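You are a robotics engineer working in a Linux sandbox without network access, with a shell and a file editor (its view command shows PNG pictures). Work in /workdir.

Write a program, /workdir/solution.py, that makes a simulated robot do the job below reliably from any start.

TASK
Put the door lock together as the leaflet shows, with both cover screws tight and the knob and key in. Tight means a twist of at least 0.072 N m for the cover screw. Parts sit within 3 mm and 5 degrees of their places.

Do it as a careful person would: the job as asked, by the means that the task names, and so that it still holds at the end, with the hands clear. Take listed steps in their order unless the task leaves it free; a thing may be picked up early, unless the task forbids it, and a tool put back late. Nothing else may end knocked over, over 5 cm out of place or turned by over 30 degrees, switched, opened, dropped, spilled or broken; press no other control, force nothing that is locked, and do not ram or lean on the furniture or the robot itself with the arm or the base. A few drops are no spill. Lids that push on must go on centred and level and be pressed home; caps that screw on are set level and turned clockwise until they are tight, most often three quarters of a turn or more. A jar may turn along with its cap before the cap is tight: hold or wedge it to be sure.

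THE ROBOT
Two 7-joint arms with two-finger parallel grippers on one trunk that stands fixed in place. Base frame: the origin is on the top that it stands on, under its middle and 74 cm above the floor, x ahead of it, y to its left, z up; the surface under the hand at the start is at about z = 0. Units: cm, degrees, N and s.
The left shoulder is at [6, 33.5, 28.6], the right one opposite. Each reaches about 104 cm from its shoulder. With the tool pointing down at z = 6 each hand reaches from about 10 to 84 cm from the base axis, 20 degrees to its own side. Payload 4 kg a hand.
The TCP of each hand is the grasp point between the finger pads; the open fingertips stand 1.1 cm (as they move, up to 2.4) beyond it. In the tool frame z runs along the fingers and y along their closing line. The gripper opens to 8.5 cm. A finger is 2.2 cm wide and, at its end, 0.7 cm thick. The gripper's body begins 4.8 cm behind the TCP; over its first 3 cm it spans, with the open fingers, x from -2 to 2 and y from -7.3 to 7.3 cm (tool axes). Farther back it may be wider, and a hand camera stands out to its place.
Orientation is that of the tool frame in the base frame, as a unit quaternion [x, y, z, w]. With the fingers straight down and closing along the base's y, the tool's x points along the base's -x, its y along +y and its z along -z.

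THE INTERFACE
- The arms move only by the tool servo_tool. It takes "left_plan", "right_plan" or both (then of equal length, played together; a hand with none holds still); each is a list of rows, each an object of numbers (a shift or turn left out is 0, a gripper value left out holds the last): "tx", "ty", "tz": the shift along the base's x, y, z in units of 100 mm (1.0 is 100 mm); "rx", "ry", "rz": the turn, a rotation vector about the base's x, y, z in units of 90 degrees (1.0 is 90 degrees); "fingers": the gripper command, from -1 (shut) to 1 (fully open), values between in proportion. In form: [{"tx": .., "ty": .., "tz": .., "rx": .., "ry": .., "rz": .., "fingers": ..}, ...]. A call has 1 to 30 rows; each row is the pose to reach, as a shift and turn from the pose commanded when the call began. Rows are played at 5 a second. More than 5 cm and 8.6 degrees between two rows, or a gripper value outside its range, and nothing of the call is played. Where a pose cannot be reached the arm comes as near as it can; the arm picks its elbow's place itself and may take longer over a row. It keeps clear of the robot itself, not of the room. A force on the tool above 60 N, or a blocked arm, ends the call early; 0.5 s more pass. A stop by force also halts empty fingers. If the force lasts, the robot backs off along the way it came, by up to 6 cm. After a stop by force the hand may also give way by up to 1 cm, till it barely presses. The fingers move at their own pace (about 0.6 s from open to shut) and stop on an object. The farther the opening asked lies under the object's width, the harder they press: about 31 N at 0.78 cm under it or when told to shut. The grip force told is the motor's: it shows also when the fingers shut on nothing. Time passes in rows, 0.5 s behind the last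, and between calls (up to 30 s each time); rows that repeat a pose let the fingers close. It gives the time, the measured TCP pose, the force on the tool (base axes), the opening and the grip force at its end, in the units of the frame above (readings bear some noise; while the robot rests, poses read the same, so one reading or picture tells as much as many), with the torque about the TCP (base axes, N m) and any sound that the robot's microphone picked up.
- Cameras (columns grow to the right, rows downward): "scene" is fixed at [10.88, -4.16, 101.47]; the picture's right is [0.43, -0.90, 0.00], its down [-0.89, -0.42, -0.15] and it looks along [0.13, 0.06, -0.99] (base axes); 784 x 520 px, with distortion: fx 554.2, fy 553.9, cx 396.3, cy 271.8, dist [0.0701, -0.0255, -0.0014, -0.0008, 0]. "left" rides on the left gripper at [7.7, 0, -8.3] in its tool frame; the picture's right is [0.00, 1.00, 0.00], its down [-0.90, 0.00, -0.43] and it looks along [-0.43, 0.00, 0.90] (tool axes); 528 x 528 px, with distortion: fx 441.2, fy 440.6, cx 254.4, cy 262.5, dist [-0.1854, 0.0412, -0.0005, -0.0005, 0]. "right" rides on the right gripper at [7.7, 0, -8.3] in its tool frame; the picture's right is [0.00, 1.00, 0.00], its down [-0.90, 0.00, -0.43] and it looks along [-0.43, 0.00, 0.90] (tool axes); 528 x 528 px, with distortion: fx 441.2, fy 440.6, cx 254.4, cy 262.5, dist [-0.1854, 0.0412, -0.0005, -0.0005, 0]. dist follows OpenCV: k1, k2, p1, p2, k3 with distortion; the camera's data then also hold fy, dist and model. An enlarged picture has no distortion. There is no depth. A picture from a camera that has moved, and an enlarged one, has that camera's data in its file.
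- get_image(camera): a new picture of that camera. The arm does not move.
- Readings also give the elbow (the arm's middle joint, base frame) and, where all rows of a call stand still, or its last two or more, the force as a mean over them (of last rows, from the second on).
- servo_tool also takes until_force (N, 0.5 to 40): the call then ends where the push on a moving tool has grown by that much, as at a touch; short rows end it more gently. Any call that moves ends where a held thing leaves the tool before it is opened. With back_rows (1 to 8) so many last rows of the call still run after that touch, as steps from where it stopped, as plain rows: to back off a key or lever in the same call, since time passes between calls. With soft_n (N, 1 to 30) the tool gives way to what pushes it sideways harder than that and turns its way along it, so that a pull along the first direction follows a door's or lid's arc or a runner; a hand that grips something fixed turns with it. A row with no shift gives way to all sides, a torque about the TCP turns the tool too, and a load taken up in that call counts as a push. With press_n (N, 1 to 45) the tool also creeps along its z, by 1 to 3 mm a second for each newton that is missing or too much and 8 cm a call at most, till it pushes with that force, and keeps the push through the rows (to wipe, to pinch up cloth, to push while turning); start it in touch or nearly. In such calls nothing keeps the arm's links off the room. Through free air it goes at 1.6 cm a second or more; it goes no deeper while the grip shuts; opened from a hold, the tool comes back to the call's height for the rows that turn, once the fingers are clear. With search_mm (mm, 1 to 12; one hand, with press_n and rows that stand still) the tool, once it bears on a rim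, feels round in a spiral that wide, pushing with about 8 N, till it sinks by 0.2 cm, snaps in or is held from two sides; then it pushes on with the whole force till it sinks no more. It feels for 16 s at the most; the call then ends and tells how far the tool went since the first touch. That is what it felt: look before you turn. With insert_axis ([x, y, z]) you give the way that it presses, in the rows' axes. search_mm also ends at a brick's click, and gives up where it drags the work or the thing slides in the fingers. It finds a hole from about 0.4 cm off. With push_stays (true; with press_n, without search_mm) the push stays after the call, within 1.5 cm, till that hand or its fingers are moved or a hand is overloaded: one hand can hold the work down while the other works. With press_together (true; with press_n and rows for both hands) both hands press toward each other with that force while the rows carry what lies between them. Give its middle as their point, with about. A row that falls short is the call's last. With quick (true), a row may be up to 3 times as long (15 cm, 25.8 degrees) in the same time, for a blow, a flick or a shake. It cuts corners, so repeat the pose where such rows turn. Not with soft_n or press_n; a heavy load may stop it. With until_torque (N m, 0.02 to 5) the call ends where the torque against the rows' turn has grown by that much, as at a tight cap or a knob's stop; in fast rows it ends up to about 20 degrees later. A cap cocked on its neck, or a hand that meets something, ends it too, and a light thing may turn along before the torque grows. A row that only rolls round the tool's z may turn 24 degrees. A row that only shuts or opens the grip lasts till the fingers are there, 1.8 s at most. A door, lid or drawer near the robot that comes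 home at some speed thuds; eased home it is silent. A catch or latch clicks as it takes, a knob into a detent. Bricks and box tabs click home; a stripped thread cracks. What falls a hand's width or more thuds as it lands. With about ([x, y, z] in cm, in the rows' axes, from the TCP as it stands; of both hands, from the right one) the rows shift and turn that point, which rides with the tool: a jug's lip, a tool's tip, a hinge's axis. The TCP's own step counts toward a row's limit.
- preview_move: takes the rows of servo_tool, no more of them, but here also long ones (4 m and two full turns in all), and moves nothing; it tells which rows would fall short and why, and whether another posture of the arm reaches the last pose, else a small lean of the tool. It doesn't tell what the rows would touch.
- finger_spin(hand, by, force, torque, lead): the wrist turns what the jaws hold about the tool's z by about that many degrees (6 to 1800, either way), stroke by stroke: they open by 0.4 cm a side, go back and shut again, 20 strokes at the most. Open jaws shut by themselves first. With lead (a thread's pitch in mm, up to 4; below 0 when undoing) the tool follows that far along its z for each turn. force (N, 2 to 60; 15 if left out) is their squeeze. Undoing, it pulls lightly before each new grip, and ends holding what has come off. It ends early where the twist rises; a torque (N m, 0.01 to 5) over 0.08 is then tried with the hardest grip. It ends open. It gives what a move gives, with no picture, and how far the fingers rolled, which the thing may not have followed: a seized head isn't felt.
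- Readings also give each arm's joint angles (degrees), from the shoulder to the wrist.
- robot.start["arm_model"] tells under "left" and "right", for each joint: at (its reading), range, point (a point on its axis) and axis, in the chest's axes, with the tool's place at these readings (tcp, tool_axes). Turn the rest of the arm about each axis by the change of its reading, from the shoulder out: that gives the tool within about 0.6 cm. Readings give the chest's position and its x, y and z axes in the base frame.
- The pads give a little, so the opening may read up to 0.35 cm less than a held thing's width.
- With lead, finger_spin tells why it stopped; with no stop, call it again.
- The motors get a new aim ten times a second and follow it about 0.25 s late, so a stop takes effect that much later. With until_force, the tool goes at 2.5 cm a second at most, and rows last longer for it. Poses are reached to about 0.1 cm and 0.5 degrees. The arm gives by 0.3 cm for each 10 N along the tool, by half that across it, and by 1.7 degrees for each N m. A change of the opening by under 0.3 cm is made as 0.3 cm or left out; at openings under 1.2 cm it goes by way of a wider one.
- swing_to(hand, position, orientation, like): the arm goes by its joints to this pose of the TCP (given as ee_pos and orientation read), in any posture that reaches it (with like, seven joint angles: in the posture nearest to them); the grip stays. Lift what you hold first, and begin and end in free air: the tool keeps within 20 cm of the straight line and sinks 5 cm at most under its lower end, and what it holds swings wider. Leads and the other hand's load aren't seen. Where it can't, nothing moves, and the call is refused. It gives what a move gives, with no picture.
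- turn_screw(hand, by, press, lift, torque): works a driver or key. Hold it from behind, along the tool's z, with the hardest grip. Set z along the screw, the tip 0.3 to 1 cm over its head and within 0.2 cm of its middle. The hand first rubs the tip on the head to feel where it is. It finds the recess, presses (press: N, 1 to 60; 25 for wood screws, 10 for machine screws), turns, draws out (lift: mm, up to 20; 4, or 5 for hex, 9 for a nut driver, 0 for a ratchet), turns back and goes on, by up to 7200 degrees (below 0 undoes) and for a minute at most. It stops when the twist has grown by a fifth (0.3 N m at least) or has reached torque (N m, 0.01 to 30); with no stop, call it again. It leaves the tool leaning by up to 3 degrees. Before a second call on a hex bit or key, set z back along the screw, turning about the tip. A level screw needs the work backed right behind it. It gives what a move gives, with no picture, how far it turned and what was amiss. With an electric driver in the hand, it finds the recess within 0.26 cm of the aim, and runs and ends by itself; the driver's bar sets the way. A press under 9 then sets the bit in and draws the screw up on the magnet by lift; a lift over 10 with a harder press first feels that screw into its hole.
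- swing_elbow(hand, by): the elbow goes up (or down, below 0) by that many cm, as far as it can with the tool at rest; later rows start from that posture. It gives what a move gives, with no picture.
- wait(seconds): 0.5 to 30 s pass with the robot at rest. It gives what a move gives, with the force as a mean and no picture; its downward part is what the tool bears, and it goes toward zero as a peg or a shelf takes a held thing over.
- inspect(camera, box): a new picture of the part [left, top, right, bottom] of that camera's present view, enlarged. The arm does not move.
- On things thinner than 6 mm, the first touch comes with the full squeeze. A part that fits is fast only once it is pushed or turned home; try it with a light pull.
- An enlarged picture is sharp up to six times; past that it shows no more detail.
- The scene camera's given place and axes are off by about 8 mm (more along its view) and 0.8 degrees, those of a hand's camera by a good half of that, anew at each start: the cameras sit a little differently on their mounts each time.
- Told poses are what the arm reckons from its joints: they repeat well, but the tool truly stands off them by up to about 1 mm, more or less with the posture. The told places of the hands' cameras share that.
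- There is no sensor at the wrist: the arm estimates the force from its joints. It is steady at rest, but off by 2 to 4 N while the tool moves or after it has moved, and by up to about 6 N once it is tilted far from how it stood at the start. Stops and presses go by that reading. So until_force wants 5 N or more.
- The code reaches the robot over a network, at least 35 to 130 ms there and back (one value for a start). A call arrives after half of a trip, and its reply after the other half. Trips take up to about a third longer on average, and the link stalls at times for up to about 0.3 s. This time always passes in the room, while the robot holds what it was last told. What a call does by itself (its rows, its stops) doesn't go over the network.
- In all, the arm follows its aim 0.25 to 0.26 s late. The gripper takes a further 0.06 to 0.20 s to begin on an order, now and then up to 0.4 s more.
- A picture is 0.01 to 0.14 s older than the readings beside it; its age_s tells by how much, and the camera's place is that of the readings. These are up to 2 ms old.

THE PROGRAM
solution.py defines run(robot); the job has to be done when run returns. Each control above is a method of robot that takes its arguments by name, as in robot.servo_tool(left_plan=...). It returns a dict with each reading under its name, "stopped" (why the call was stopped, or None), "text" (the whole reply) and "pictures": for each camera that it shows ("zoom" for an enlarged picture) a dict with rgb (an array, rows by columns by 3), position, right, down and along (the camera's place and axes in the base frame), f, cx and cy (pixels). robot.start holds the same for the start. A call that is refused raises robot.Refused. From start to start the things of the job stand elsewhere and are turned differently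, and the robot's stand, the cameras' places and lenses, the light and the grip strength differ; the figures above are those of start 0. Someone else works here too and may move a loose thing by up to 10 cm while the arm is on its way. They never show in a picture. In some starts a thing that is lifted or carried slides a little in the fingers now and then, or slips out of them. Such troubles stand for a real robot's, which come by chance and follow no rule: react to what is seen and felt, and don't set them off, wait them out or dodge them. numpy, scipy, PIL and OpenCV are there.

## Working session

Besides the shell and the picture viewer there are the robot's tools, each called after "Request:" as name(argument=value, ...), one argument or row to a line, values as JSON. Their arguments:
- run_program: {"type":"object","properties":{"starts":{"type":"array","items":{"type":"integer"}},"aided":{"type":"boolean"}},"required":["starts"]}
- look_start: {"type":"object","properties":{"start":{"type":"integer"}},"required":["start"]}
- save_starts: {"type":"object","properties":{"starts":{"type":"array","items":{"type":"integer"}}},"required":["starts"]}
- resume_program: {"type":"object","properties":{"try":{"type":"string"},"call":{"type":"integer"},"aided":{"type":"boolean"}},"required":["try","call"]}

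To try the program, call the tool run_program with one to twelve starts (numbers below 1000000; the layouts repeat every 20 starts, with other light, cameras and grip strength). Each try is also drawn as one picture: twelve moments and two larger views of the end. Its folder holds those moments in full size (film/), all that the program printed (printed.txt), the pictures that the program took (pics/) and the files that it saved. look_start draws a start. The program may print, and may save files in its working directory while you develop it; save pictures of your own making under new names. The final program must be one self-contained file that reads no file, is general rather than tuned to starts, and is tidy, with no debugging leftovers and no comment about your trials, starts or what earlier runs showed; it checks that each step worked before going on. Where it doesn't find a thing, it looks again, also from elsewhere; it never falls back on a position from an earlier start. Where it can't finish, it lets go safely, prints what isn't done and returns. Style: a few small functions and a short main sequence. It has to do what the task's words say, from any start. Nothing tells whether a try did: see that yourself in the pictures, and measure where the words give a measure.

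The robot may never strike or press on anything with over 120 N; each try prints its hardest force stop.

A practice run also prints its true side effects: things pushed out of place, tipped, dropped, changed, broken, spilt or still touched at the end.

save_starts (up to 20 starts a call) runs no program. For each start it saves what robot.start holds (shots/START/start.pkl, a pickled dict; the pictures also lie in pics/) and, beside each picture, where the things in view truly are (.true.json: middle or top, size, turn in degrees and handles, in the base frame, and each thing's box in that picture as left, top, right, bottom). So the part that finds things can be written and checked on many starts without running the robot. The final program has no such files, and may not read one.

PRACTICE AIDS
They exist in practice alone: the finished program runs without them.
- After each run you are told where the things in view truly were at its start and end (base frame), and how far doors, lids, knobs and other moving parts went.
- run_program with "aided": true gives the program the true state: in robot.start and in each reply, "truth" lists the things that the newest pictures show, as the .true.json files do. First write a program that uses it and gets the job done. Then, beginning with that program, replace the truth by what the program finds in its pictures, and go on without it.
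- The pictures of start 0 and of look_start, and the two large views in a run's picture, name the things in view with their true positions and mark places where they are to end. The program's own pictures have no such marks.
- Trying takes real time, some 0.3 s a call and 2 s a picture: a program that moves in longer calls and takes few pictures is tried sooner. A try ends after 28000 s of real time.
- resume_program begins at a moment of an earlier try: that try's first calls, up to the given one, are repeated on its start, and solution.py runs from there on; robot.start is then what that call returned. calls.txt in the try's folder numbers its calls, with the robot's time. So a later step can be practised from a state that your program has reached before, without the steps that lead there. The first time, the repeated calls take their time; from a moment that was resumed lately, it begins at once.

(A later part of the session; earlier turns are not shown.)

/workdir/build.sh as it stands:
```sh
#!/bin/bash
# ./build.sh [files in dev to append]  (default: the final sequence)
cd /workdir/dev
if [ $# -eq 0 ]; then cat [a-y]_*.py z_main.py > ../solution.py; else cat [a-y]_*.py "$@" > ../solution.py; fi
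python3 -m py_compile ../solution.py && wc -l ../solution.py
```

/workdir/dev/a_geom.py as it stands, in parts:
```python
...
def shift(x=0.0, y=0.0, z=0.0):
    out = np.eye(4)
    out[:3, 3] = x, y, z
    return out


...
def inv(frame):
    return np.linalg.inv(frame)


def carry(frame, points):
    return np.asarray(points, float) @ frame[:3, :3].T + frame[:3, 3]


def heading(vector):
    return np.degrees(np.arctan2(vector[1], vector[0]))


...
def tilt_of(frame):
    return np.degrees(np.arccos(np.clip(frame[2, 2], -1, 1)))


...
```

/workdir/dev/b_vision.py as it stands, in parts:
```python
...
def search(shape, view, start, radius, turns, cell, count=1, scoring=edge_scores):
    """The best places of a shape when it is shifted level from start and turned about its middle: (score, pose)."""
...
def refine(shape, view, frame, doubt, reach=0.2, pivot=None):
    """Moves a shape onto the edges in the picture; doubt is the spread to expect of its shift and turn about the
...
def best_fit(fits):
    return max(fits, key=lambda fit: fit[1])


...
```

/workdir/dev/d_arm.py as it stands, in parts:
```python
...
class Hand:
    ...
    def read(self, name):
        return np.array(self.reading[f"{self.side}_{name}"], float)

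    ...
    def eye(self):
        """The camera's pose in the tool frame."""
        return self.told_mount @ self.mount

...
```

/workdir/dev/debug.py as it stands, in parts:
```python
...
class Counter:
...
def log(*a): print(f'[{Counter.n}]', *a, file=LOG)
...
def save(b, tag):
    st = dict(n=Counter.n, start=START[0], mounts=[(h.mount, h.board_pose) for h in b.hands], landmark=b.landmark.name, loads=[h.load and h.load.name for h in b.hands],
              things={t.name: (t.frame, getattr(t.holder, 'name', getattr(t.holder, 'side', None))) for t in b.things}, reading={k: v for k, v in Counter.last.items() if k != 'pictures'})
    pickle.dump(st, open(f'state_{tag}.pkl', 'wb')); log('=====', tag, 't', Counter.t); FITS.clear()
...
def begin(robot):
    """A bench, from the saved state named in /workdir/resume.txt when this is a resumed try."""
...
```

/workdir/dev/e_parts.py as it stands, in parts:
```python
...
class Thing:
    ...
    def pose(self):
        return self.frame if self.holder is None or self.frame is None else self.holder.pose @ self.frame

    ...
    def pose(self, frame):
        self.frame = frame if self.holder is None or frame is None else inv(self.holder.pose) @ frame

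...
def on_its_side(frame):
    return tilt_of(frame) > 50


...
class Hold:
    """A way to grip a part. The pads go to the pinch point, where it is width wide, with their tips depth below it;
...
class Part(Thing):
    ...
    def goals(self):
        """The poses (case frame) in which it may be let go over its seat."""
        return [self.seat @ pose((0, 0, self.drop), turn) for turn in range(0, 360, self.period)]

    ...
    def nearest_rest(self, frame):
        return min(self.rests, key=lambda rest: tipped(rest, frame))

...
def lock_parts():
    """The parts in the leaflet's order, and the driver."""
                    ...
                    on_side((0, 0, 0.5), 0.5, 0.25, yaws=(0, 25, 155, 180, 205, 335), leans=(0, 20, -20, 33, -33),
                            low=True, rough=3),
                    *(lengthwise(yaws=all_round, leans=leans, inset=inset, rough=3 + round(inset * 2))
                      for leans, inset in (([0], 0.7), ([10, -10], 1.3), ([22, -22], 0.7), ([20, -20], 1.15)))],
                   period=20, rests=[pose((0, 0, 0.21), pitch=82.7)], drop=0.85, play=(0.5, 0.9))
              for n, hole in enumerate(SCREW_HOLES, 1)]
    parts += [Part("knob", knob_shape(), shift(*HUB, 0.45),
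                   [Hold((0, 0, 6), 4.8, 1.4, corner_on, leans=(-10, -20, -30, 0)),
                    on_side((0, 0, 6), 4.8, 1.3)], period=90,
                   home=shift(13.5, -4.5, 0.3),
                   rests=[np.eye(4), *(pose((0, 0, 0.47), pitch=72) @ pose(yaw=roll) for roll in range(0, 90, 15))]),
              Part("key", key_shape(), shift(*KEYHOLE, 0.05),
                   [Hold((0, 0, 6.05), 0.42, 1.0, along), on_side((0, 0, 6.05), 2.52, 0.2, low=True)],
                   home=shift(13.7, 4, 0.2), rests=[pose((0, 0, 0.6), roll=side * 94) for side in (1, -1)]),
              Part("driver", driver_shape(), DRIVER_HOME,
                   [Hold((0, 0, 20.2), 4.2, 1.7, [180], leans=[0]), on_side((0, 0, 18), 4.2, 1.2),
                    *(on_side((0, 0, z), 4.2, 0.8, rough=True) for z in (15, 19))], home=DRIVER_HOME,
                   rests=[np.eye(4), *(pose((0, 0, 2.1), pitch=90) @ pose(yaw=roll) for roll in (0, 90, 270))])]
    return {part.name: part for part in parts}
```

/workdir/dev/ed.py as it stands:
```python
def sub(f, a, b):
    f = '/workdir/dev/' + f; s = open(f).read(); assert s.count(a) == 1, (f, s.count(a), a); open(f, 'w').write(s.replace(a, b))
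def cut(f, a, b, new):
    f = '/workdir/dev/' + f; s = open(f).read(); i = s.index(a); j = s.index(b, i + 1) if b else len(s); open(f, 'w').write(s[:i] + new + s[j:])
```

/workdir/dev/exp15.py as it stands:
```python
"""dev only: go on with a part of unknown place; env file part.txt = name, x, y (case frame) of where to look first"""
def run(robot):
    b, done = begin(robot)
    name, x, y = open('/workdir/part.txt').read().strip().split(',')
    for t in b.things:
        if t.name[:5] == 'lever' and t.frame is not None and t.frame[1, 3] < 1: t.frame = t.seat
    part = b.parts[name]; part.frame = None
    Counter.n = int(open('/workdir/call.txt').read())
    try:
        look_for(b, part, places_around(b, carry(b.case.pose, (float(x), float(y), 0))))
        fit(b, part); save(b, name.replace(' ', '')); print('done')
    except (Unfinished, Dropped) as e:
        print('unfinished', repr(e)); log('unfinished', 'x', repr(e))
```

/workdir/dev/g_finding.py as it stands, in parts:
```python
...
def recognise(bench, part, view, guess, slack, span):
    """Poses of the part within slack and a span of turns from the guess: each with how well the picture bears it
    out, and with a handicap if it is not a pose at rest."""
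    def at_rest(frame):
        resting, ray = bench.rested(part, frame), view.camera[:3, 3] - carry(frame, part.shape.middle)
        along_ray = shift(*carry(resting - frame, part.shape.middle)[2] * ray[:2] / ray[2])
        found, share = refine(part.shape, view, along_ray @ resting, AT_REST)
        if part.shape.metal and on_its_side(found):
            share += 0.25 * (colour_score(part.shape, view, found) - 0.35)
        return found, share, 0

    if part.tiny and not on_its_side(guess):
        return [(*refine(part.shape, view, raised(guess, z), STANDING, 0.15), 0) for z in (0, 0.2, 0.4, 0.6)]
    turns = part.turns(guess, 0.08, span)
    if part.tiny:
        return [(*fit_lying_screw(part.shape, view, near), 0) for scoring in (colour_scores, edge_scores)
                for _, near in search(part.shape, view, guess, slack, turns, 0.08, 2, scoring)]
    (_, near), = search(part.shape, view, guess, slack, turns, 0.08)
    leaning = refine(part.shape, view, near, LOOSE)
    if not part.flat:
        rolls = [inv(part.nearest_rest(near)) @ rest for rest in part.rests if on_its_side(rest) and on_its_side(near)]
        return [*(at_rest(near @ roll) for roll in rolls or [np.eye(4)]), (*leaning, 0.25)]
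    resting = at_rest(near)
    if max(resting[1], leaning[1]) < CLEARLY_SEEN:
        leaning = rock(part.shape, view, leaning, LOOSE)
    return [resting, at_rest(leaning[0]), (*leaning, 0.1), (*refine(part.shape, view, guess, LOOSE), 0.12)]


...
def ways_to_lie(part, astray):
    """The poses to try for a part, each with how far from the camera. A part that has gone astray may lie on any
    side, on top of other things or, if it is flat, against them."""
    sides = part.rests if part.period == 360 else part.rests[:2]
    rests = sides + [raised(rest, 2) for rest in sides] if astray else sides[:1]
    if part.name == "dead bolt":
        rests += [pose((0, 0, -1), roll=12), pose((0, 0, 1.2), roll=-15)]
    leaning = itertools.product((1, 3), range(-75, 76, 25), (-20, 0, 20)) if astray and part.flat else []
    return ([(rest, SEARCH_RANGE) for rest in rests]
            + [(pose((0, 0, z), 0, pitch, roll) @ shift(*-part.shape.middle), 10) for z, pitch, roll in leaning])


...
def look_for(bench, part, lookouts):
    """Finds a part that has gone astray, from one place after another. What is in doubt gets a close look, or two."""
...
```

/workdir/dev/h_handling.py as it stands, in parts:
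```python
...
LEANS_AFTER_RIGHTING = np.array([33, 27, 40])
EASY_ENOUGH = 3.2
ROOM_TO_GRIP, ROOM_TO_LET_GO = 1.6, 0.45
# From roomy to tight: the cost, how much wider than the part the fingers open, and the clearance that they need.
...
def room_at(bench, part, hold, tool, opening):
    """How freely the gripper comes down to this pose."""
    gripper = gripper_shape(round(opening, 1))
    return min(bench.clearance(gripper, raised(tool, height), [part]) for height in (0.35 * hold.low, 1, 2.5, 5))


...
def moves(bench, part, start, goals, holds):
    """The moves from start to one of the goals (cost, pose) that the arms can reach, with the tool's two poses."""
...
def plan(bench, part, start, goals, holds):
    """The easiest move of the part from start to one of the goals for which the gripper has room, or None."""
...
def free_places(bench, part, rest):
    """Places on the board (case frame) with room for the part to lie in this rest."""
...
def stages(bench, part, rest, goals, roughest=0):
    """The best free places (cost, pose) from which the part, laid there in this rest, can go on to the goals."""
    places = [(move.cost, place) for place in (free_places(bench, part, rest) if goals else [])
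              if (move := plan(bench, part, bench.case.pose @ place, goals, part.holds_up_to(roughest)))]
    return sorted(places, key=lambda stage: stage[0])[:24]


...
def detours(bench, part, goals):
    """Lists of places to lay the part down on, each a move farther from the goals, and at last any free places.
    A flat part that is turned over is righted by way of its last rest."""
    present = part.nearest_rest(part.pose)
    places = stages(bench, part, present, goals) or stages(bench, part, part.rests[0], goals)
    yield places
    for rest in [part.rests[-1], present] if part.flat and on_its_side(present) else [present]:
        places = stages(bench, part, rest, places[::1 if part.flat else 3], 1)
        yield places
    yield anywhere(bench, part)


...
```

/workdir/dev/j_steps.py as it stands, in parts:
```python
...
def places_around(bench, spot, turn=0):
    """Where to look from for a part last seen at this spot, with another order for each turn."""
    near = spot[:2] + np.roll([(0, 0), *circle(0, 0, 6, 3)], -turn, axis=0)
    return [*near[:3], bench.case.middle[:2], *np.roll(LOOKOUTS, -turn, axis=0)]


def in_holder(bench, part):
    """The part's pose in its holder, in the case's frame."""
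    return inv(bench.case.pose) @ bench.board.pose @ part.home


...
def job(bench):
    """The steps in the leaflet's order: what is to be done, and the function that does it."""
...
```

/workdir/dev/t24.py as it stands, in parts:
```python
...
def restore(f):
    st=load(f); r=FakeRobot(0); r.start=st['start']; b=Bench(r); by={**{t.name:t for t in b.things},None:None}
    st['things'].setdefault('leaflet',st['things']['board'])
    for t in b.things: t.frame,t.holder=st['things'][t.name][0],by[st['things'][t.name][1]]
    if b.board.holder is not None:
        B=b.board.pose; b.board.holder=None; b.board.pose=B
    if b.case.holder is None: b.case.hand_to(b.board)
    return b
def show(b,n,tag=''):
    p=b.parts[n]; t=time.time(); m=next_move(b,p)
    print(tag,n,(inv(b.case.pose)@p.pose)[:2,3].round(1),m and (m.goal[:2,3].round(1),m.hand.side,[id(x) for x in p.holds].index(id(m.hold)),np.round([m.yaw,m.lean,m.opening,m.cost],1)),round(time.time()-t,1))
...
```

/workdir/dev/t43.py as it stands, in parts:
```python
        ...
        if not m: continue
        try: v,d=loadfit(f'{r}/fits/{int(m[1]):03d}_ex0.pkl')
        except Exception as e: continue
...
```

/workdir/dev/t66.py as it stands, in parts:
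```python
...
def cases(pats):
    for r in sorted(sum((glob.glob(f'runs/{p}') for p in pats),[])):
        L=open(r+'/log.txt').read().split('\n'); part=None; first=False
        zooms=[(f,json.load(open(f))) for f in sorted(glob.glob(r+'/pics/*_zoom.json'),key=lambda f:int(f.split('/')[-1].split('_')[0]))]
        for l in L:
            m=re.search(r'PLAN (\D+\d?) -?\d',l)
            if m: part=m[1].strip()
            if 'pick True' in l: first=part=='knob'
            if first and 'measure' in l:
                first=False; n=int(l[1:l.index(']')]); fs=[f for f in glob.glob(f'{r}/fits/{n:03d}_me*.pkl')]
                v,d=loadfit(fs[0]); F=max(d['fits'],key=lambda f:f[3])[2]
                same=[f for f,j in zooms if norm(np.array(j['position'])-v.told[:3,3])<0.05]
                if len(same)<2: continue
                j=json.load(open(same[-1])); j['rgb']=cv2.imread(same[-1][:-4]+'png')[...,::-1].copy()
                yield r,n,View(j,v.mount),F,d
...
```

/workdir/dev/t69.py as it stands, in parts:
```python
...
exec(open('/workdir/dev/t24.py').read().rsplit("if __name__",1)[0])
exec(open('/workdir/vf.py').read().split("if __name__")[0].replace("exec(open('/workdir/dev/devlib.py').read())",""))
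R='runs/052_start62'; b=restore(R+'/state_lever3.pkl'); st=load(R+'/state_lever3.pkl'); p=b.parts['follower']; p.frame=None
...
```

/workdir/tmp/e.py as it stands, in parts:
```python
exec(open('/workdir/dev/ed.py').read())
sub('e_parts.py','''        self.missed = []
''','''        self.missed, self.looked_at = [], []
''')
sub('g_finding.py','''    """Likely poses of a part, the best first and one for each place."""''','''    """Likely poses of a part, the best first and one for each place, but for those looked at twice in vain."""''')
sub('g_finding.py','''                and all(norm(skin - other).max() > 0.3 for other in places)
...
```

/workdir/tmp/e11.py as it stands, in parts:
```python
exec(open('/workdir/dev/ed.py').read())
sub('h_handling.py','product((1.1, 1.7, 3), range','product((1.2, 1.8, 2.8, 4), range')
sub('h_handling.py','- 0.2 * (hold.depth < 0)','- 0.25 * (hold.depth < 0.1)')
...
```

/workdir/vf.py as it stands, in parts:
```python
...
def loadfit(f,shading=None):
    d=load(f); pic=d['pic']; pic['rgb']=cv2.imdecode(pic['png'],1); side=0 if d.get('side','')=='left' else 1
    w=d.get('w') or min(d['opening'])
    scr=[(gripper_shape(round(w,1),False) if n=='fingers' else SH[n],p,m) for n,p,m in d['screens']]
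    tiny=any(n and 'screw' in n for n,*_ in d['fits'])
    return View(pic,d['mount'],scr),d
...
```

View /workdir/tmp/m.png

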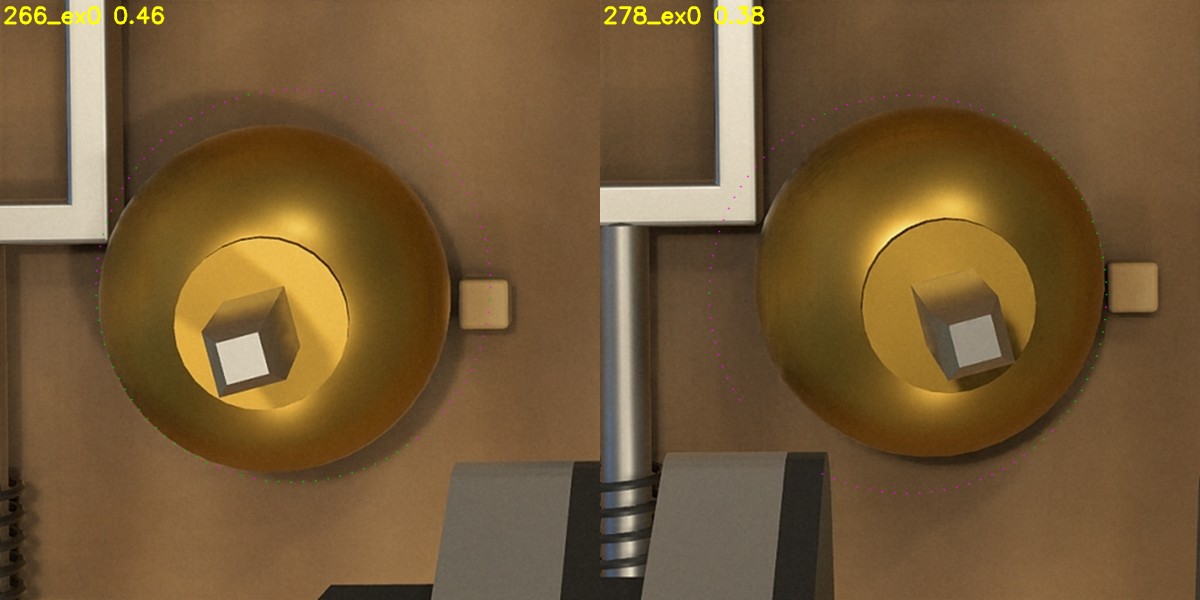

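```bash
cd /workdir; python3 - <<'E'
exec(open('/workdir/dev/ed.py').read())
sub('e_parts.py','''                    on_side((0, 0, 6), 4.8, 1.3)], period=90,
                   home=shift(13.5, -4.5, 0.3),
                   rests=[np.eye(4), *(pose((0, 0, 0.47), pitch=72) @ pose(yaw=roll) for roll in range(0, 90, 15))]),
''','''                    on_side((0, 0, 6), 4.8, 1.3), Hold((0, 0, 2.3), 0.8, 0.7, range(0, 360, 90), roll=180, rough=True)],
                   period=90, home=shift(13.5, -4.5, 0.3),
                   rests=[np.eye(4), pose((0, 0, 7.7), pitch=180),
                          *(pose((0, 0, 0.47), pitch=72) @ pose(yaw=roll) for roll in range(75, -1, -15))]),
''')
sub('g_finding.py','part.rests[:2]','part.rests[:3]')
sub('h_handling.py','''    A flat part that is turned over is righted by way of its last rest."""''','''    A part that is turned over is righted by way of its last rest."""''')
sub('h_handling.py','''    for rest in [part.rests[-1], present] if part.flat and on_its_side(present) else [present]:
''','''    for rest in [part.rests[-1], present] if tilt_of(present) > (50 if part.flat else 130) else [present]:
''')
E
./build.sh; cat > dev/t76.py <<'E'
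exec(open('/workdir/dev/t24.py').read().split("if __name__=='__main__':\n    b=restore")[0])
b=restore('runs/056_start82/state_follower.pkl'); k=b.parts['knob']
for x,y in ((9.1,18.9),(0,16),(10,-9),(-8,8)):
  for yaw in (0,90,180,270):
    k.frame=pose((x,y,0),yaw+15)@k.rests[1]; k.seat=in_holder(b,k); show(b,'knob',str(yaw))
E
python3 dev/t76.py
```

```text
1985 ../solution.py
Still running in the background as job /tmp/bash_jobs.1000/27beb320769f (pid 18883).
```

```bash
cat /tmp/bash_jobs.1000/27beb320769f/stdout; kill -- -$(cat /tmp/bash_jobs.1000/27beb320769f/pid)
```

```text
1985 ../solution.py
```

```bash
cd /workdir; cat > dev/t76.py <<'E'
exec(open('/workdir/dev/t24.py').read().split("if __name__=='__main__':\n    b=restore")[0])
b=restore('runs/056_start82/state_follower.pkl'); k=b.parts['knob']; k.seat=in_holder(b,k)
for x,y in ((9.1,18.9),(10,-9)):
  for yaw in (0,90,180,270):
    k.frame=pose((x,y,0),yaw+15)@k.rests[1]
    t=time.time(); places=[(0,p) for p in free_places(b,k,k.rests[-1])]
    opts=list(moves(b,k,k.pose,places,k.holds))
    print(x,y,yaw,len(places),len(opts),round(time.time()-t,1),flush=True)
    for m,tk,st in sorted(opts,key=lambda o:o[0].cost)[:2]:
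        print('   ',m.hand.side,round(m.yaw),round(m.lean),round(m.cost,1),'room',round(room_at(b,k,m.hold,tk,2.4),2),round(room_at(b,k,m.hold,st,1.25),2),'tilt',round(tilt_of(st)),flush=True)
E
timeout 100 python3 dev/t76.py; sed -n 1,17p dev/d_arm.py
```

```text
9.1 18.9 0 28 2 0.2
    right -75 75 3.1 room -1.27 -7.01 tilt 85
    right -75 75 3.6 room -1.27 -6.78 tilt 85
9.1 18.9 90 28 6 0.2
    left 195 81 2.9 room 0.01 -7.05 tilt 87
    left 195 81 3.0 room 0.01 -4.01 tilt 87
9.1 18.9 180 28 61 0.2
    left -165 81 2.2 room -1.5 -1.5 tilt 153
    left -165 81 2.3 room -1.5 -1.5 tilt 153
9.1 18.9 270 28 99 0.2
    right 285 68 2.5 room 0.41 -0.93 tilt 140
    right -75 68 2.5 room -3.02 -0.58 tilt 140
10 -9 0 28 8 0.2
    right 105 81 2.7 room -0.08 -5.81 tilt 87
    right 105 81 2.9 room -0.08 -7.5 tilt 87
10 -9 90 28 131 0.2
    right 105 75 2.2 room -1.87 -1.38 tilt 147
    right 105 68 2.2 room -1.75 -0.58 tilt 140
10 -9 180 28 123 0.2
    left -165 68 2.2 room -0.84 -0.58 tilt 140
    left 195 68 2.2 room 1.21 -0.93 tilt 140
10 -9 270 28 9 0.2
    left 195 81 3.1 room 0.68 -5.55 tilt 87
    left 195 81 3.2 room 0.68 -7.15 tilt 87


# ---------------------------------------------------------------- the arms

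DOWN = pose(pitch=180)
FULL_OPENING, HIGH = 8.5, 32.0
UPPER_ARM, FOREARM, WRIST = 42.1, 31.4, 31.0
EASY_ANGLES = np.array([0, 35, 0, 80, 0, 60, 0])
EASY_SPANS = np.array([150, 50, 150, 61, 115, 52, 155])


def fingertip(opening):
    """How far the fingertips stand beyond the TCP."""
    return np.sqrt(32.5 - (opening / 2 - 0.6) ** 2) - 3.28


@functools.cache
```

```bash
cd /workdir; python3 - <<'E'
exec(open('/workdir/dev/ed.py').read())
sub('e_parts.py','''                   rests=[np.eye(4), pose((0, 0, 7.7), pitch=180),
                          *(pose((0, 0, 0.47), pitch=72) @ pose(yaw=roll) for roll in range(75, -1, -15))]),
''','''                   rests=[np.eye(4), pose((0, 0, 7.7), pitch=180),
                          *(pose((0, 0, 0.47), pitch=72) @ pose(yaw=roll) for roll in range(0, 90, 15)),
                          pose((0, 0, 1.6), pitch=82)]),
''')
sub('h_handling.py','''    present = part.nearest_rest(part.pose)
    places = stages(bench, part, present, goals) or stages(bench, part, part.rests[0], goals)
''','''    present = part.nearest_rest(part.pose)
    if part.name == "knob" and tilt_of(present) > 130:
        yield [(cost, place @ pose(yaw=turn)) for cost, place in stages(bench, part, part.rests[-1], goals)
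               for turn in range(0, 360, 90)]
    places = stages(bench, part, present, goals) or stages(bench, part, part.rests[0], goals)
''')
sub('h_handling.py','''if tilt_of(present) > (50 if part.flat else 130) else''','''if part.flat and on_its_side(present) else''')
E
./build.sh; cat > dev/t76.py <<'E'
exec(open('/workdir/dev/t24.py').read().split("if __name__=='__main__':\n    b=restore")[0])
b=restore('runs/056_start82/state_follower.pkl'); k=b.parts['knob']; k.seat=in_holder(b,k)
for x,y,yaw in ((9.1,18.9,0),(9.1,18.9,45),(10,-9,0),(0,16,20),(-8,8,70),(-8,-8,30)):
    k.frame=pose((x,y,0),yaw+15)@k.rests[1]
    t=time.time(); places=next(detours(b,k,[(0,g) for g in k.goals()])); t1=time.time()-t
    m=plan(b,k,k.pose,places,k.holds)
    print(x,y,yaw,len(places),round(t1,1),round(time.time()-t,1),m and (m.goal[:2,3].round(1),m.hand.side,np.round([m.yaw,m.lean,m.opening,m.cost],1)),flush=True)
E
timeout 150 python3 dev/t76.py
```

```text
1989 ../solution.py
9.1 18.9 0 40 2.3 2.8 (array([ 5.8, 14. ]), 'right', array([-75. ,  58. ,   2.4,   4.1]))
9.1 18.9 45 40 2.2 2.6 (array([ 5.8, 14. ]), 'left', array([60. , 58. ,  2.4,  4.5]))
10 -9 0 40 2.3 2.5 (array([ 5.8, 14. ]), 'left', array([-165. ,   58. ,    2.4,    3.7]))
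0 16 20 40 2.2 2.7 (array([ 5.8, 14. ]), 'right', array([-55. ,  58. ,   2.4,   4.1]))
-8 8 70 40 2.4 3.1 (array([ 5.8, 14. ]), 'right', array([-5. , 58. ,  2.4,  4.1]))
-8 -8 30 40 2.3 2.6 (array([ 5.8, 14. ]), 'left', array([45. , 58. ,  2.4,  4.5]))
```

```bash
cd /workdir; python3 - <<'E'
exec(open('/workdir/dev/ed.py').read())
sub('e_parts.py','''for roll in range(0, 90, 15)),
                          pose((0, 0, 1.6), pitch=82)]),
''','''for roll in range(0, 90, 15))]),
''')
sub('h_handling.py','''stages(bench, part, part.rests[-1], goals)
               for turn''','''stages(bench, part, KNOB_TIPPING, goals)
               for turn''')
sub('h_handling.py','''EASY_ENOUGH = 3.2
''','''KNOB_TIPPING = pose((0, 0, 1.6), pitch=82)
EASY_ENOUGH = 3.2
''')
sub('h_handling.py','''    A part that is turned over is righted by way of its last rest."""''','''    A flat part that is turned over is righted by way of its last rest, the knob by way of its side."""''')
sub('g_finding.py','''        rolls = [inv(part.nearest_rest(near)) @ rest for rest in part.rests if on_its_side(rest) and on_its_side(near)]
        return [*(at_rest(near @ roll) for roll in rolls or [np.eye(4)]), (*leaning, 0.25)]
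''','''        nearest = part.nearest_rest(near)
        rolls = [inv(nearest) @ rest for rest in part.rests if abs(tilt_of(rest) - tilt_of(nearest)) < 5]
        return [*(at_rest(near @ roll) for roll in rolls), (*leaning, 0.25)]
''')
E
./build.sh debug.py exp15.py; sed -n '130,140p' runs/056_start82/log.txt | cut -c1-120; sed -n '250,262p' runs/056_start82/calls.txt | cut -c1-100; echo -n /workdir/runs/056_start82/state_follower.pkl > resume.txt; echo 256 > call.txt; echo "knob,2.8,15.7" > part.txt; cat dev/exp16.py
```

```text
2080 ../solution.py
[251] pick False w [1.57, 1.6]
[251] PLAN latch 13.44 15.69 -0.02 | 0.1 0.0 0.3 -> [ 2.4 -2. ] left hold 0 [270.1   0.    1.6   2.8]
[251] PLAN knob 2.78 15.74 -0.04 | 0.0 0.1 20.4 -> [13.5 -4.5] right hold 0 [355.3 -10.    6.4   1. ]
[256] examine knob r 0.12 (4: 0.17) 0.16 2.78 15.74 -0.04 | 0.0 0.1 20.4 NO
[256] pick False w [1.57, 6.43]
[265] examine knob l 0.18 (4: 0.27) 0.24 13.48 -4.48 0.28 | 0.0 0.1 0.0 NO
[266] examine knob l 0.43 (4: 0.46) 0.41 8.21 18.57 0.00 | 0.0 0.0 22.6 NO
[267] examine knob l 0.29 (14: 0.43) 0.33 19.86 2.65 -0.59 | -52.6 57.7 72.5 NO
[268] examine knob l 0.45 (14: 0.45) 0.38 14.36 17.95 1.34 | -103.2 4.7 142.2 NO
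[269] examine knob l 0.31 (14: 0.38) 0.34 13.16 20.46 1.20 | 55.8 55.9 -76.8 NO
[270] examine knob l 0.36 (14: 0.39) 0.39 13.16 21.63 1.20 | 55.8 55.9 -76.8 NO
250 417.5 s servo_tool
251 418.8 s servo_tool
252 422.2 s servo_tool
253 435.7 s swing_to
254 435.8 s preview_move
255 438.9 s servo_tool
256 439.0 s inspect
257 441.1 s servo_tool
258 447.1 s swing_to
259 447.3 s preview_move
260 448.9 s servo_tool
261 452.4 s swing_to
262 452.5 s preview_move
def run(robot):
    b, done = begin(robot); h = b.hands[1]
    def tell(tag):
        r = robot.get_image(camera='right')
        print(tag, h.pose[:3, 3].round(2), h.opening, h.read('ft_force'), [(t['centre'], t['yaw']) for t in r['truth'] if 'lever' in t['name']])
    tell('held'); h.set_opening(2.65); tell('open')
    for k in range(3): h.move(raised(h.pose, .3), step=.3); tell('up')
    h.move(raised(h.pose, 4.3), step=1.0); tell('up')
```

```bash
cd /workdir; cat > dev/exp18.py <<'E'
"""dev only: resume at any call; look for the part in part.txt, then go on with the job till last.txt"""
def run(robot):
    b, done = begin(robot)
    name, x, y = open('/workdir/part.txt').read().strip().split(',')
    part = b.parts[name]; part.frame = None
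    Counter.n = int(open('/workdir/call.txt').read())
    steps = [(n.replace(' ', ''), f) for n, f in job(b)]
    steps = steps[[n for n, _ in steps].index(done) + 1:]
    last = open('/workdir/last.txt').read().strip()
    try:
        look_for(b, part, places_around(b, carry(b.case.pose, (float(x), float(y), 0))))
        for n, f in steps:
            f(); save(b, n)
            if n == last: break
        print('done')
    except (Unfinished, Dropped) as e:
        print('unfinished', repr(e)); log('unfinished', 'x', repr(e))
E
echo latch > last.txt; ./build.sh debug.py exp18.py
```

```text
2084 ../solution.py
```

Request:
resume_program(
  try="056_start82",
  call=256,
)

```text
start 82: the program ran to its end; ended at 592 s after 90 calls; force stops 0; side effects: none; picture: runs/057_start82/film.png
truly, at the start (base frame, cm): dead bolt middle [25.6, 14.7, 1.9], turned -130.0 degrees; lock lever middle [26.0, 31.2, 2.0], turned -90.0 degrees; lock lever middle [32.2, 31.2, 2.0], turned -90.0 degrees; lock lever middle [38.4, 31.2, 2.0], turned -90.0 degrees; latch follower middle [47.8, 29.4, 2.2], turned -110.0 degrees; spring latch middle [47.5, 18.5, 1.9], turned -90.0 degrees; lock cover middle [28.0, -21.0, 2.9], turned -90.0 degrees; door knob middle [36.8, 14.1, 4.8], turned 166.0 degrees; door key middle [47.7, 2.5, 4.8], turned -90.0 degrees; cover screw middle [51.2, -11.6, 1.3], turned 86.0 degrees; cover screw middle [47.9, -11.9, 1.3], turned -117.0 degrees; electric cross screwdriver middle [46.9, -26.5, 16.9], turned -90.0 degrees; way bar (green end pushed in: it drives in; red: o middle [46.4, -26.5, 11.8], slid to 0.5 (shut -0.5, open 0.5); electric cross screwdriver shaft middle [47.0, -26.5, 6.5], turned to 0.0 degrees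 (shut 0.0, open 360.0); tool block middle [47.0, -26.5, 4.5], turned -90.0 degrees; lock leaflet middle [63.7, -1.5, 13.3], turned -90.0 degrees
truly, at the end (base frame, cm): dead bolt middle [31.6, 2.6, 2.3], turned -90.0 degrees; lock lever middle [31.4, 0.1, 2.6], turned -86.0 degrees; lock lever middle [31.5, 0.2, 2.3], turned -89.0 degrees; lock lever middle [31.6, 0.2, 2.0], turned -90.0 degrees; latch follower middle [36.4, -4.2, 2.3], turned -90.0 degrees; spring latch middle [36.4, 0.8, 2.3], turned -90.0 degrees; lock cover middle [28.0, -21.0, 2.9], turned -90.0 degrees; door key middle [47.7, 2.5, 4.8], turned -90.0 degrees; lock case middle [34.0, -1.5, 2.5], turned -90.0 degrees; lock work board middle [36.5, -1.5, 2.3], turned -90.0 degrees; lock leaflet middle [63.7, -1.5, 13.3], turned -90.0 degrees; way bar (green end pushed in: it drives in; red: o middle [46.4, -26.5, 11.8], slid to 0.5 (shut -0.5, open 0.5); tool block middle [47.0, -26.5, 4.5], turned -90.0 degrees; electric cross screwdriver middle [46.9, -26.4, 16.9], turned -90.0 degrees; orange gym shorts middle [49.5, -59.1, 4.1], its own corners (two of the hem, then the upper outer ends) [[53.2, -61.3, 0.6], [52.4, -53.1, 0.6], [52.0, -51.6, 3.2], [60.6, -60.2, 1.9]], the middle of its top edge [50.9, -52.1, 7.6], 17% lying open; washing tub middle [48.5, -57.5, 5.0], turned -90.0 degrees
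truly, parts that move: way bar (green end pushed in: it drives in; red: o slides from -5 (shut) to 5 (open) mm: 5 at the start, 5 to 5 on the way, 5 at the end; electric cross screwdriver shaft turns from 0 (shut) to 360 (open) degrees: 0 at the start, -0.2 to 0 on the way, -0 at the end
done
```

```bash
cd /workdir; grep -v -E "^\[[0-9]+\] +reg|STOP" runs/057_start82/log.txt | cut -c1-135 | head -48
```

```text
[265] examine knob l 0.24 (4: 0.28) 0.26 13.48 -4.48 0.28 | 0.0 0.1 0.0 NO
[266] examine knob l 0.75 (4: 0.75) 0.65 8.97 19.08 7.64 | -178.0 -26.1 0.1 0.68
[267] examine knob l 0.54 (4: 0.54) 0.49 8.23 18.55 0.00 | 0.0 0.0 22.6 NO
[268] examine knob l 0.41 (14: 0.46) 0.34 14.33 18.15 1.34 | -103.2 4.7 142.2 NO
[269] examine knob l 0.30 (14: 0.44) 0.33 10.33 13.56 0.42 | -62.2 51.6 85.7 NO
[270] examine knob l 0.38 (14: 0.42) 0.33 13.33 20.72 1.22 | 59.0 53.9 -81.2 NO
[271] examine knob l 0.35 (14: 0.38) 0.32 13.17 20.63 1.22 | 55.8 55.9 -76.8 NO
[272] examine knob l 0.30 (14: 0.43) 0.27 19.87 13.56 -0.59 | -52.6 57.7 72.5 NO
[275] examine knob l 0.78 (4: 0.78) 0.44 8.78 19.08 7.59 | 176.7 22.5 5.5 0.78
[275] PLAN latch 13.49 15.82 -0.01 | 0.0 0.0 0.1 -> [ 2.4 -2. ] left hold 0 [270.1 -30.    1.3   2.6]
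[275] PLAN knob 8.78 19.08 7.59 | 176.7 22.5 5.5 -> [-0.7 16.7] right hold 2 [284.5  61.3   2.4   4.3]
[283] examine knob r 0.87 (4: 0.87) 0.45 8.71 19.07 7.47 | 175.9 22.4 7.9 0.87
[285] examine knob r 0.88 (4: 0.88) 0.56 8.67 19.10 7.50 | 175.5 20.7 8.0 0.88
[287] creep 3.94 True left [-0.02 -0.    0.03] F [ 0.5 -2.9  0.3]
[288] shut 0.8 28.7
[288] pick True w [8.51, 0.8]
[291] creep 1.89 False left [ 0.06 -0.04  0.33] F [-1.4 -1.6  0.5]
[293] PLAN knob -0.66 16.37 0.48 | 62.2 38.2 28.6 -> [13.5 -4.5] right hold 1 [-42.   39.    6.4   1.4]
[298] examine knob r 0.73 (14: 0.74) 0.68 -0.84 16.32 0.50 | 60.0 42.3 34.8 0.70
[300] examine knob r 0.77 (14: 0.77) 0.66 -0.86 16.31 0.50 | 60.0 42.3 34.8 0.66
[302] creep 4.15 True left [ 0.06 -0.02 -0.04] F [-0.6 -1.3 -0.8]
[303] shut 4.77 28.4
[303] pick True w [8.51, 4.77]
[306] measure 0.69 (5: 0.82) 0.82 hand 0.14 -0.16 -0.14 | 0.7 -0.5 0.4  off -13.32 18.41 3.55 | 0.6 -0.2 30.2 w 4.77
[310] measure 0.69 (5: 0.78) 0.75 hand 0.10 -0.06 -0.03 | -0.1 -0.0 0.1  off 0.04 0.07 5.01 | -0.1 -0.3 90.2 w 4.77
[312] measure 0.74 (5: 0.78) 0.71 hand -0.02 0.01 0.03 | -0.0 0.1 0.0  off -0.02 0.02 3.51 | -0.0 -0.1 90.3 w 4.77
[314] creep 3.60 True left [ 0.05 -0.07  0.19] F [-0.8 -1.7  1.6]
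[315] measure 0.84 (5: 0.84) 0.77 hand 0.26 0.08 -0.00 | 0.7 -1.7 -0.1  off -0.00 0.20 0.09 | 1.8 -1.1 89.5 w 4.77
[318] examine knob r 0.93 0.91 13.52 -4.46 0.30 | 0.1 0.0 81.6 0.91
[318] PLAN latch 13.49 15.82 -0.01 | 0.0 0.0 0.1 -> [ 2.4 -2. ] left hold 0 [90.   0.   1.6  1.3]
[326] examine latch l 0.77 (4: 0.79) 0.79 13.52 15.78 -0.04 | 0.0 0.1 0.3 0.78
[328] examine latch l 0.81 (4: 0.81) 0.77 13.54 15.77 0.01 | 0.0 0.1 0.4 0.76
[330] creep 2.34 True left [-0.1   0.01 -0.1 ] F [-0.8 -1.6  2.2]
[331] shut 0.67 29.0
[331] pick True w [0.67, 5.31]
[335] measure 0.75 (5: 0.81) 0.71 hand -0.07 -0.05 0.02 | -0.5 -0.2 -0.3  off 0.14 -0.89 3.37 | -0.5 -0.2 -0.4 w 0.67
[338] measure 0.70 (59: 0.75) 0.45 hand 0.01 0.02 0.01 | 0.2 0.2 0.2  off 0.16 -0.74 1.78 | 0.1 -0.1 0.2 w 0.67
[340] creep 1.88 True left [ 0.07 -0.11  0.1 ] F [-1.6  1.1  4.9]
[342] measure 0.76 (5: 0.76) 0.67 hand -0.02 0.01 0.02 | -0.1 -0.5 0.1  off 0.00 -0.11 0.04 | -0.1 -0.2 -0.2 w 0.67
[346] examine latch l 0.85 (4: 0.85) 0.84 2.38 -1.99 0.30 | 0.5 -0.5 -0.3 0.85
[346] ===== latch t 591.7
```

```bash
cd /workdir; sed -n 80,106p runs/056_start82/log.txt | grep -v " reg" | cut -c1-135; ls runs/056_start82 | head -30; grep -n "lever" runs/057_start82/*.txt | grep -v log.txt | head -3 | cut -c1-200
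```

```text
[169] pick True w [2.69, 2.21]
[173] measure 0.87 0.88 hand 0.08 0.02 -0.03 | 0.3 -1.3 0.1  off 0.12 -0.05 3.13 | -0.0 -1.7 0.0 w 2.21
[176] measure 0.88 0.89 hand 0.06 -0.01 0.05 | -0.5 -0.5 0.1  off -0.01 -0.03 1.57 | -0.3 -0.5 -0.0 w 2.21
[178] creep 1.26 True left [-0.02 -0.04  0.05] F [ 0.7 -2.7 -0.6]
[180] measure 0.85 (5: 0.85) 0.85 hand -0.02 0.04 0.00 | 0.3 -0.4 -0.1  off -0.03 -0.03 0.38 | 0.3 -0.5 -0.0 w 2.21
[184] examine lever 3 r 0.84 (7: 0.85) 0.53 -2.40 0.01 1.50 | -0.0 -0.0 -0.7 0.85
[184] ===== lever3 t 303.7
[184] PLAN follower 13.79 31.03 0.01 | 0.0 0.0 -20.1 -> [ 2.4 -2.7] left hold 0 [219.8   0.    3.4   1.1]
[192] examine follower l 0.88 (4: 0.88) 0.88 13.77 30.92 -0.00 | 0.0 0.0 -20.4 0.88
[194] examine follower l 0.85 (4: 0.85) 0.85 13.78 30.92 0.05 | 0.0 0.0 -20.3 0.85
[196] creep 2.04 True left [ 0.05  0.   -0.04] F [ 0.5 -1.3  1.8]
[197] shut 1.76 28.9
[197] pick True w [1.76, 2.69]
[201] measure 0.86 0.86 hand -0.03 0.04 -0.03 | -0.1 -0.0 0.1  off -0.05 0.13 2.08 | -0.0 0.2 -0.1 w 1.76
[204] measure 0.88 0.88 hand 0.04 0.07 -0.00 | 0.3 0.0 -0.1  off 0.01 -0.04 0.57 | 0.4 -0.1 -0.1 w 1.76
[206] creep 0.75 True left [-0.    0.05  0.12] F [ 0.2 -1.9  3.1]
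[208] measure 0.85 0.85 hand -0.06 -0.04 0.02 | -0.1 0.1 -0.0  off -0.01 0.02 0.03 | -0.3 -0.3 -0.2 w 1.76
[212] examine follower l 0.89 (4: 0.89) 0.89 2.35 -2.68 0.08 | -0.0 -0.0 -0.2 0.89
[212] ===== follower t 342.5
calls.txt
film
film.png
fits
log.txt
pics
printed.txt
solution.py
state_deadbolt.pkl
state_findingtheparts.pkl
state_follower.pkl
state_lever1.pkl
state_lever2.pkl
state_lever3.pkl
```

```bash
cd /workdir; ./build.sh >/dev/null; cat vf.py | head -30; cat > dev/t77.py <<'E'
import sys,os,glob,re,json; A=sys.argv[1:]; sys.argv=['x']
exec(open('/workdir/vf.py').read().split("if __name__")[0])
P=lock_parts(); L=P['lever 3']
for r in sorted(sum((glob.glob(f'runs/{p}') for p in A),[])):
    log=open(r+'/log.txt').read()
    m=re.search(r'\[(\d+)\] ===== lever3',log); n0=int(m[1])-2 if m else 0
    m=re.search(r'\[(\d+)\] ===== latch',log); n1=int(m[1])+14 if m else 999
    out=[]
    for f in sorted(glob.glob(r+'/fits/*_rg0.pkl')):
        n=int(f.split('/')[-1][:3])
        if n0<=n<=n1:
            v,d=loadfit(f); seat=d['case']@L.seat
            F,s=best_fit(refine(L.shape,v,seat@pose(yaw=t),(0.04,0.04,0.1,0.1,0.1,2),0.12,seat) for t in (-4,0,4))
            out.append('%d:%.1f(%.1f)'%(n,heading((inv(seat)@F)[:,0]),s))
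    print(r[5:].replace('start',''),*out)
E
timeout 200 python3 dev/t77.py '056_start82' '057_*'
```

```text
"""python3 vf.py cols width [-n] [-a] files...: best fits drawn on the saved views -> tmp/m.png"""
exec(open('/workdir/dev/devlib.py').read())
from mont import montage
SH={**{n:p.shape for n,p in lock_parts().items()},'case':case_shape(),'board':board_shape(),'stand':stand_shape(),'leaflet':leaflet_shape()}
def loadfit(f,shading=None):
    d=load(f); pic=d['pic']; pic['rgb']=cv2.imdecode(pic['png'],1); side=0 if d.get('side','')=='left' else 1
    w=d.get('w') or min(d['opening'])
    scr=[(gripper_shape(round(w,1),False) if n=='fingers' else SH[n],p,m) for n,p,m in d['screens']]
    tiny=any(n and 'screw' in n for n,*_ in d['fits'])
    return View(pic,d['mount'],scr),d
if __name__=='__main__':
    ims=[]; a=sys.argv[3:]
    for f in [x for x in a if x[0]!='-']:
        v,d=loadfit(f); best={}
        for n,st,F,s in d['fits']:
            if n and s>best.get(n,(0,-1))[1]: best[n]=(F,s)
        im=overlay(v,[] if '-n' in a else [(SH[n],F) for n,(F,s) in best.items()],2)
        cv2.putText(im,f.split('/')[-1][:-4]+' '+' '.join(f'{s:.2f}' for F,s in best.values()),(5,40),0,1.3,(0,255,255),3); ims.append(im)
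    montage(ims,'tmp/m.png',int(sys.argv[1]),int(sys.argv[2]))
056_82 183:4.0(0.7) 200:3.9(0.9) 203:3.9(0.9) 207:3.8(0.9) 211:3.9(0.9)
057_82 334:3.9(0.9) 337:4.0(0.9) 341:4.0(0.9) 345:4.0(0.8)
```

```bash
cd /workdir; cat > dev/t78.py <<'E'
import sys,os,glob,re,json; A=sys.argv[1:]; sys.argv=['x']
exec(open('/workdir/vf.py').read().split("if __name__")[0])
P=lock_parts()
for r in sorted(sum((glob.glob(f'runs/{p}') for p in A),[])):
    log=open(r+'/log.txt').read(); out=[]
    for k in (1,2,3):
        L=P[f'lever {k}']
        m=re.search(r'\[(\d+)\] examine lever %d (.*)\n\[\d+\] ===== lever%d'%(k,k),log)
        if not m: continue
        told=float(m[2].split()[-2])
        v,d=loadfit(f'{r}/fits/{int(m[1]):03d}_ex0.pkl'); seat=d['case']@L.seat
        fits=[refine(L.shape,v,seat@pose(yaw=t),(0.04,0.04,0.06,0.1,0.1,1),0.08,seat) for t in range(-8,9,2)]
        F,s=best_fit(fits); y=heading((inv(seat)@F)[:,0])
        far=max((f for f in fits if abs(heading((inv(seat)@f[0])[:,0])-y)>2),key=lambda f:f[1])
        out.append('%4.1f/%4.1f %.2f (%2.0f %.2f)'%(told,y,s,heading((inv(seat)@far[0])[:,0]),far[1]))
    print(r[5:].replace('start',''),' | '.join(out),flush=True)
E
timeout 300 python3 dev/t78.py '056_*' '052_*' '050_*'; python3 vf.py 3 500 runs/056_start82/fits/1{59,84}_ex0.pkl runs/056_start82/fits/180_me1.pkl; ls runs/056_start82/fits/180*
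```

```text
050_66  0.1/ 0.1 0.95 (-3 0.67) |  0.1/ 0.2 0.94 (-3 0.55) |  0.2/ 0.2 0.95 (-4 0.59)
050_69 -0.0/-0.0 0.98 (-4 0.63) |  0.8/-0.8 0.72 (-4 0.51) |  0.2/ 0.2 0.91 (-4 0.55)
050_70 -0.0/ 0.0 0.94 (-3 0.60) |  0.0/-0.0 0.94 (-4 0.55) |  0.1/ 0.1 0.96 ( 3 0.52)
050_71 -0.3/-0.3 0.95 (-4 0.66) | -0.0/ 0.1 0.89 (-3 0.66) | -0.3/-0.5 0.92 (-4 0.63)
050_72 -0.0/-0.1 0.97 (-3 0.65) | -0.0/-0.0 0.95 ( 2 0.62) |  0.1/ 0.1 0.93 ( 3 0.53)
050_73 -0.4/-0.4 0.95 (-2 0.75) |  0.3/ 0.4 0.89 (-2 0.64) | -0.1/-0.1 0.86 ( 3 0.54)
050_74  0.3/ 0.3 0.95 ( 2 0.64) |  0.2/ 0.2 0.94 (-3 0.59) |  0.4/ 0.5 0.93 (-4 0.52)
050_75  0.1/ 0.1 0.94 (-3 0.55) | -0.1/-0.1 0.87 (-4 0.44) | -0.2/-0.2 0.87 (-4 0.47)
052_61  0.2/ 0.2 0.93 (-3 0.56) |  0.4/ 0.4 0.91 (-4 0.56) |  0.8/-0.6 0.86 ( 2 0.59)
052_62 -0.1/-0.1 0.91 (-4 0.64) |  0.3/ 0.7 0.88 (-3 0.58) | -0.2/-0.2 0.87 (-6 0.52)
052_64 
052_65 -0.0/-0.0 0.94 (-3 0.68) |  0.1/ 0.1 0.86 (-3 0.49) |  0.1/ 0.1 0.94 (-4 0.54)
052_76  0.0/-0.0 0.93 (-3 0.66) | -1.3/-5.4 0.89 (-1 0.61) | -2.1/-2.0 0.88 (-5 0.61)
052_77  0.2/ 0.1 0.97 (-3 0.63) |  0.3/ 0.3 0.89 (-4 0.55) |  0.2/ 0.2 0.83 (-4 0.49)
052_78 -0.3/-0.3 0.95 (-5 0.58) | -0.3/-0.3 0.87 (-3 0.55) | -0.3/-0.3 0.90 (-4 0.50)
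052_79 -0.2/-0.1 0.94 (-3 0.61) | -0.1/ 0.5 0.82 (-4 0.55) |  0.5/ 0.5 0.90 ( 3 0.51)
056_81 -0.3/-0.4 0.95 (-4 0.50) | -0.6/-0.5 0.89 (-3 0.72) |  0.3/ 0.3 0.90 ( 3 0.51)
056_82  0.3/ 0.3 0.95 (-3 0.61) |  0.3/ 0.3 0.84 (-4 0.55) | -0.7/ 3.9 0.86 ( 2 0.66)
056_83 -0.4/-0.4 0.92 (-4 0.61) | -0.2/-0.2 0.92 (-3 0.57) | -0.4/-0.4 0.96 (-4 0.58)
056_84  0.0/ 0.1 0.97 (-3 0.62) |  0.1/ 0.2 0.94 (-3 0.57) |  0.1/ 0.1 0.87 ( 3 0.47)
056_85  0.3/ 0.4 0.93 (-3 0.61) |  0.4/ 0.4 0.90 (-4 0.55) |  0.4/ 0.4 0.89 ( 3 0.47)
056_86 -0.0/ 0.0 0.96 (-4 0.63) | -0.6/-0.7 0.91 (-3 0.59) |  0.4/ 0.4 0.94 (-4 0.58)
056_87 -0.1/-0.4 0.95 ( 2 0.67) |  0.2/ 0.2 0.92 (-4 0.57) | -0.1/-0.9 0.92 ( 1 0.62)
056_88 -0.5/-0.5 0.92 (-4 0.61) |  0.4/-0.1 0.79 ( 3 0.44) |  0.3/ 0.2 0.93 ( 3 0.50)
runs/056_start82/fits/180_me0.pklTraceback (most recent call last):
  File "/workdir/vf.py", line 14, in <module>
    v,d=loadfit(f); best={}
        ~~~~~~~^^^
  File "/workdir/vf.py", line 6, in loadfit
    d=load(f); pic=d['pic']; pic['rgb']=cv2.imdecode(pic['png'],1); side=0 if d.get('side','')=='left' else 1
  File "<string>", line 3, in load
FileNotFoundError: [Errno 2] No such file or directory: 'runs/056_start82/fits/180_me1.pkl'
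```

```bash
cd /workdir; grep -n -B14 "===== lever2" runs/052_start76/log.txt | grep -v " reg" | cut -c1-135; N=$(grep "===== lever2" runs/052_start76/log.txt | sed 's/\].*//;s/\[//'); ls runs/052_start76/fits/ | awk -F_ -v n=$N '$1>n-8 && $1<=n' | tr '\n' ' '; python3 vf.py 4 400 -n runs/056_start82/fits/180_me0.pkl runs/056_start82/fits/184_ex0.pkl $(ls runs/052_start76/fits/*_me0.pkl | awk -F'fits/' -v n=$N '$2+0<n' | tail -1) runs/052_start76/fits/$(printf %03d $N)_ex0.pkl && echo ok
```

```text
58-[134] examine lever 2 r 0.96 (4: 0.97) 0.96 -1.83 31.02 0.92 | -0.0 0.0 0.0 0.97
59-[136] examine lever 2 r 0.99 (4: 0.99) 0.99 -1.81 31.03 0.87 | 0.0 0.0 -0.0 0.99
60-[138] creep 1.28 True left [-0.04 -0.03 -0.05] F [ 1.8 -0.1  0.1]
61-[139] shut 2.21 25.8
62-[139] pick True w [8.51, 2.21]
64-[143] measure 0.94 0.94 hand -0.04 -0.01 0.01 | 0.2 1.7 -0.0  off -0.03 0.01 3.45 | 0.0 1.7 -0.0 w 2.21
66-[146] measure 0.89 0.90 hand -0.01 -0.01 0.02 | -0.1 0.6 0.0  off -0.04 0.04 1.88 | 0.1 0.4 -0.2 w 2.21
67-[148] creep 1.57 True left [-0.01 -0.05 -0.02] F [ 2.8  0.2 -1.3]
69-[150] measure 0.87 0.87 hand -0.01 0.01 0.04 | 0.0 0.2 0.1  off -0.00 -0.04 0.31 | -0.1 0.2 0.4 w 2.21
71-[154] examine lever 2 r 0.88 (7: 0.88) 0.32 -2.43 -0.01 1.11 | 0.0 -0.0 -1.3 0.87
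72:[154] ===== lever2 t 224.4
149_rg0.pkl 150_me0.pkl 153_rg0.pkl 154_ex0.pkl ok
```

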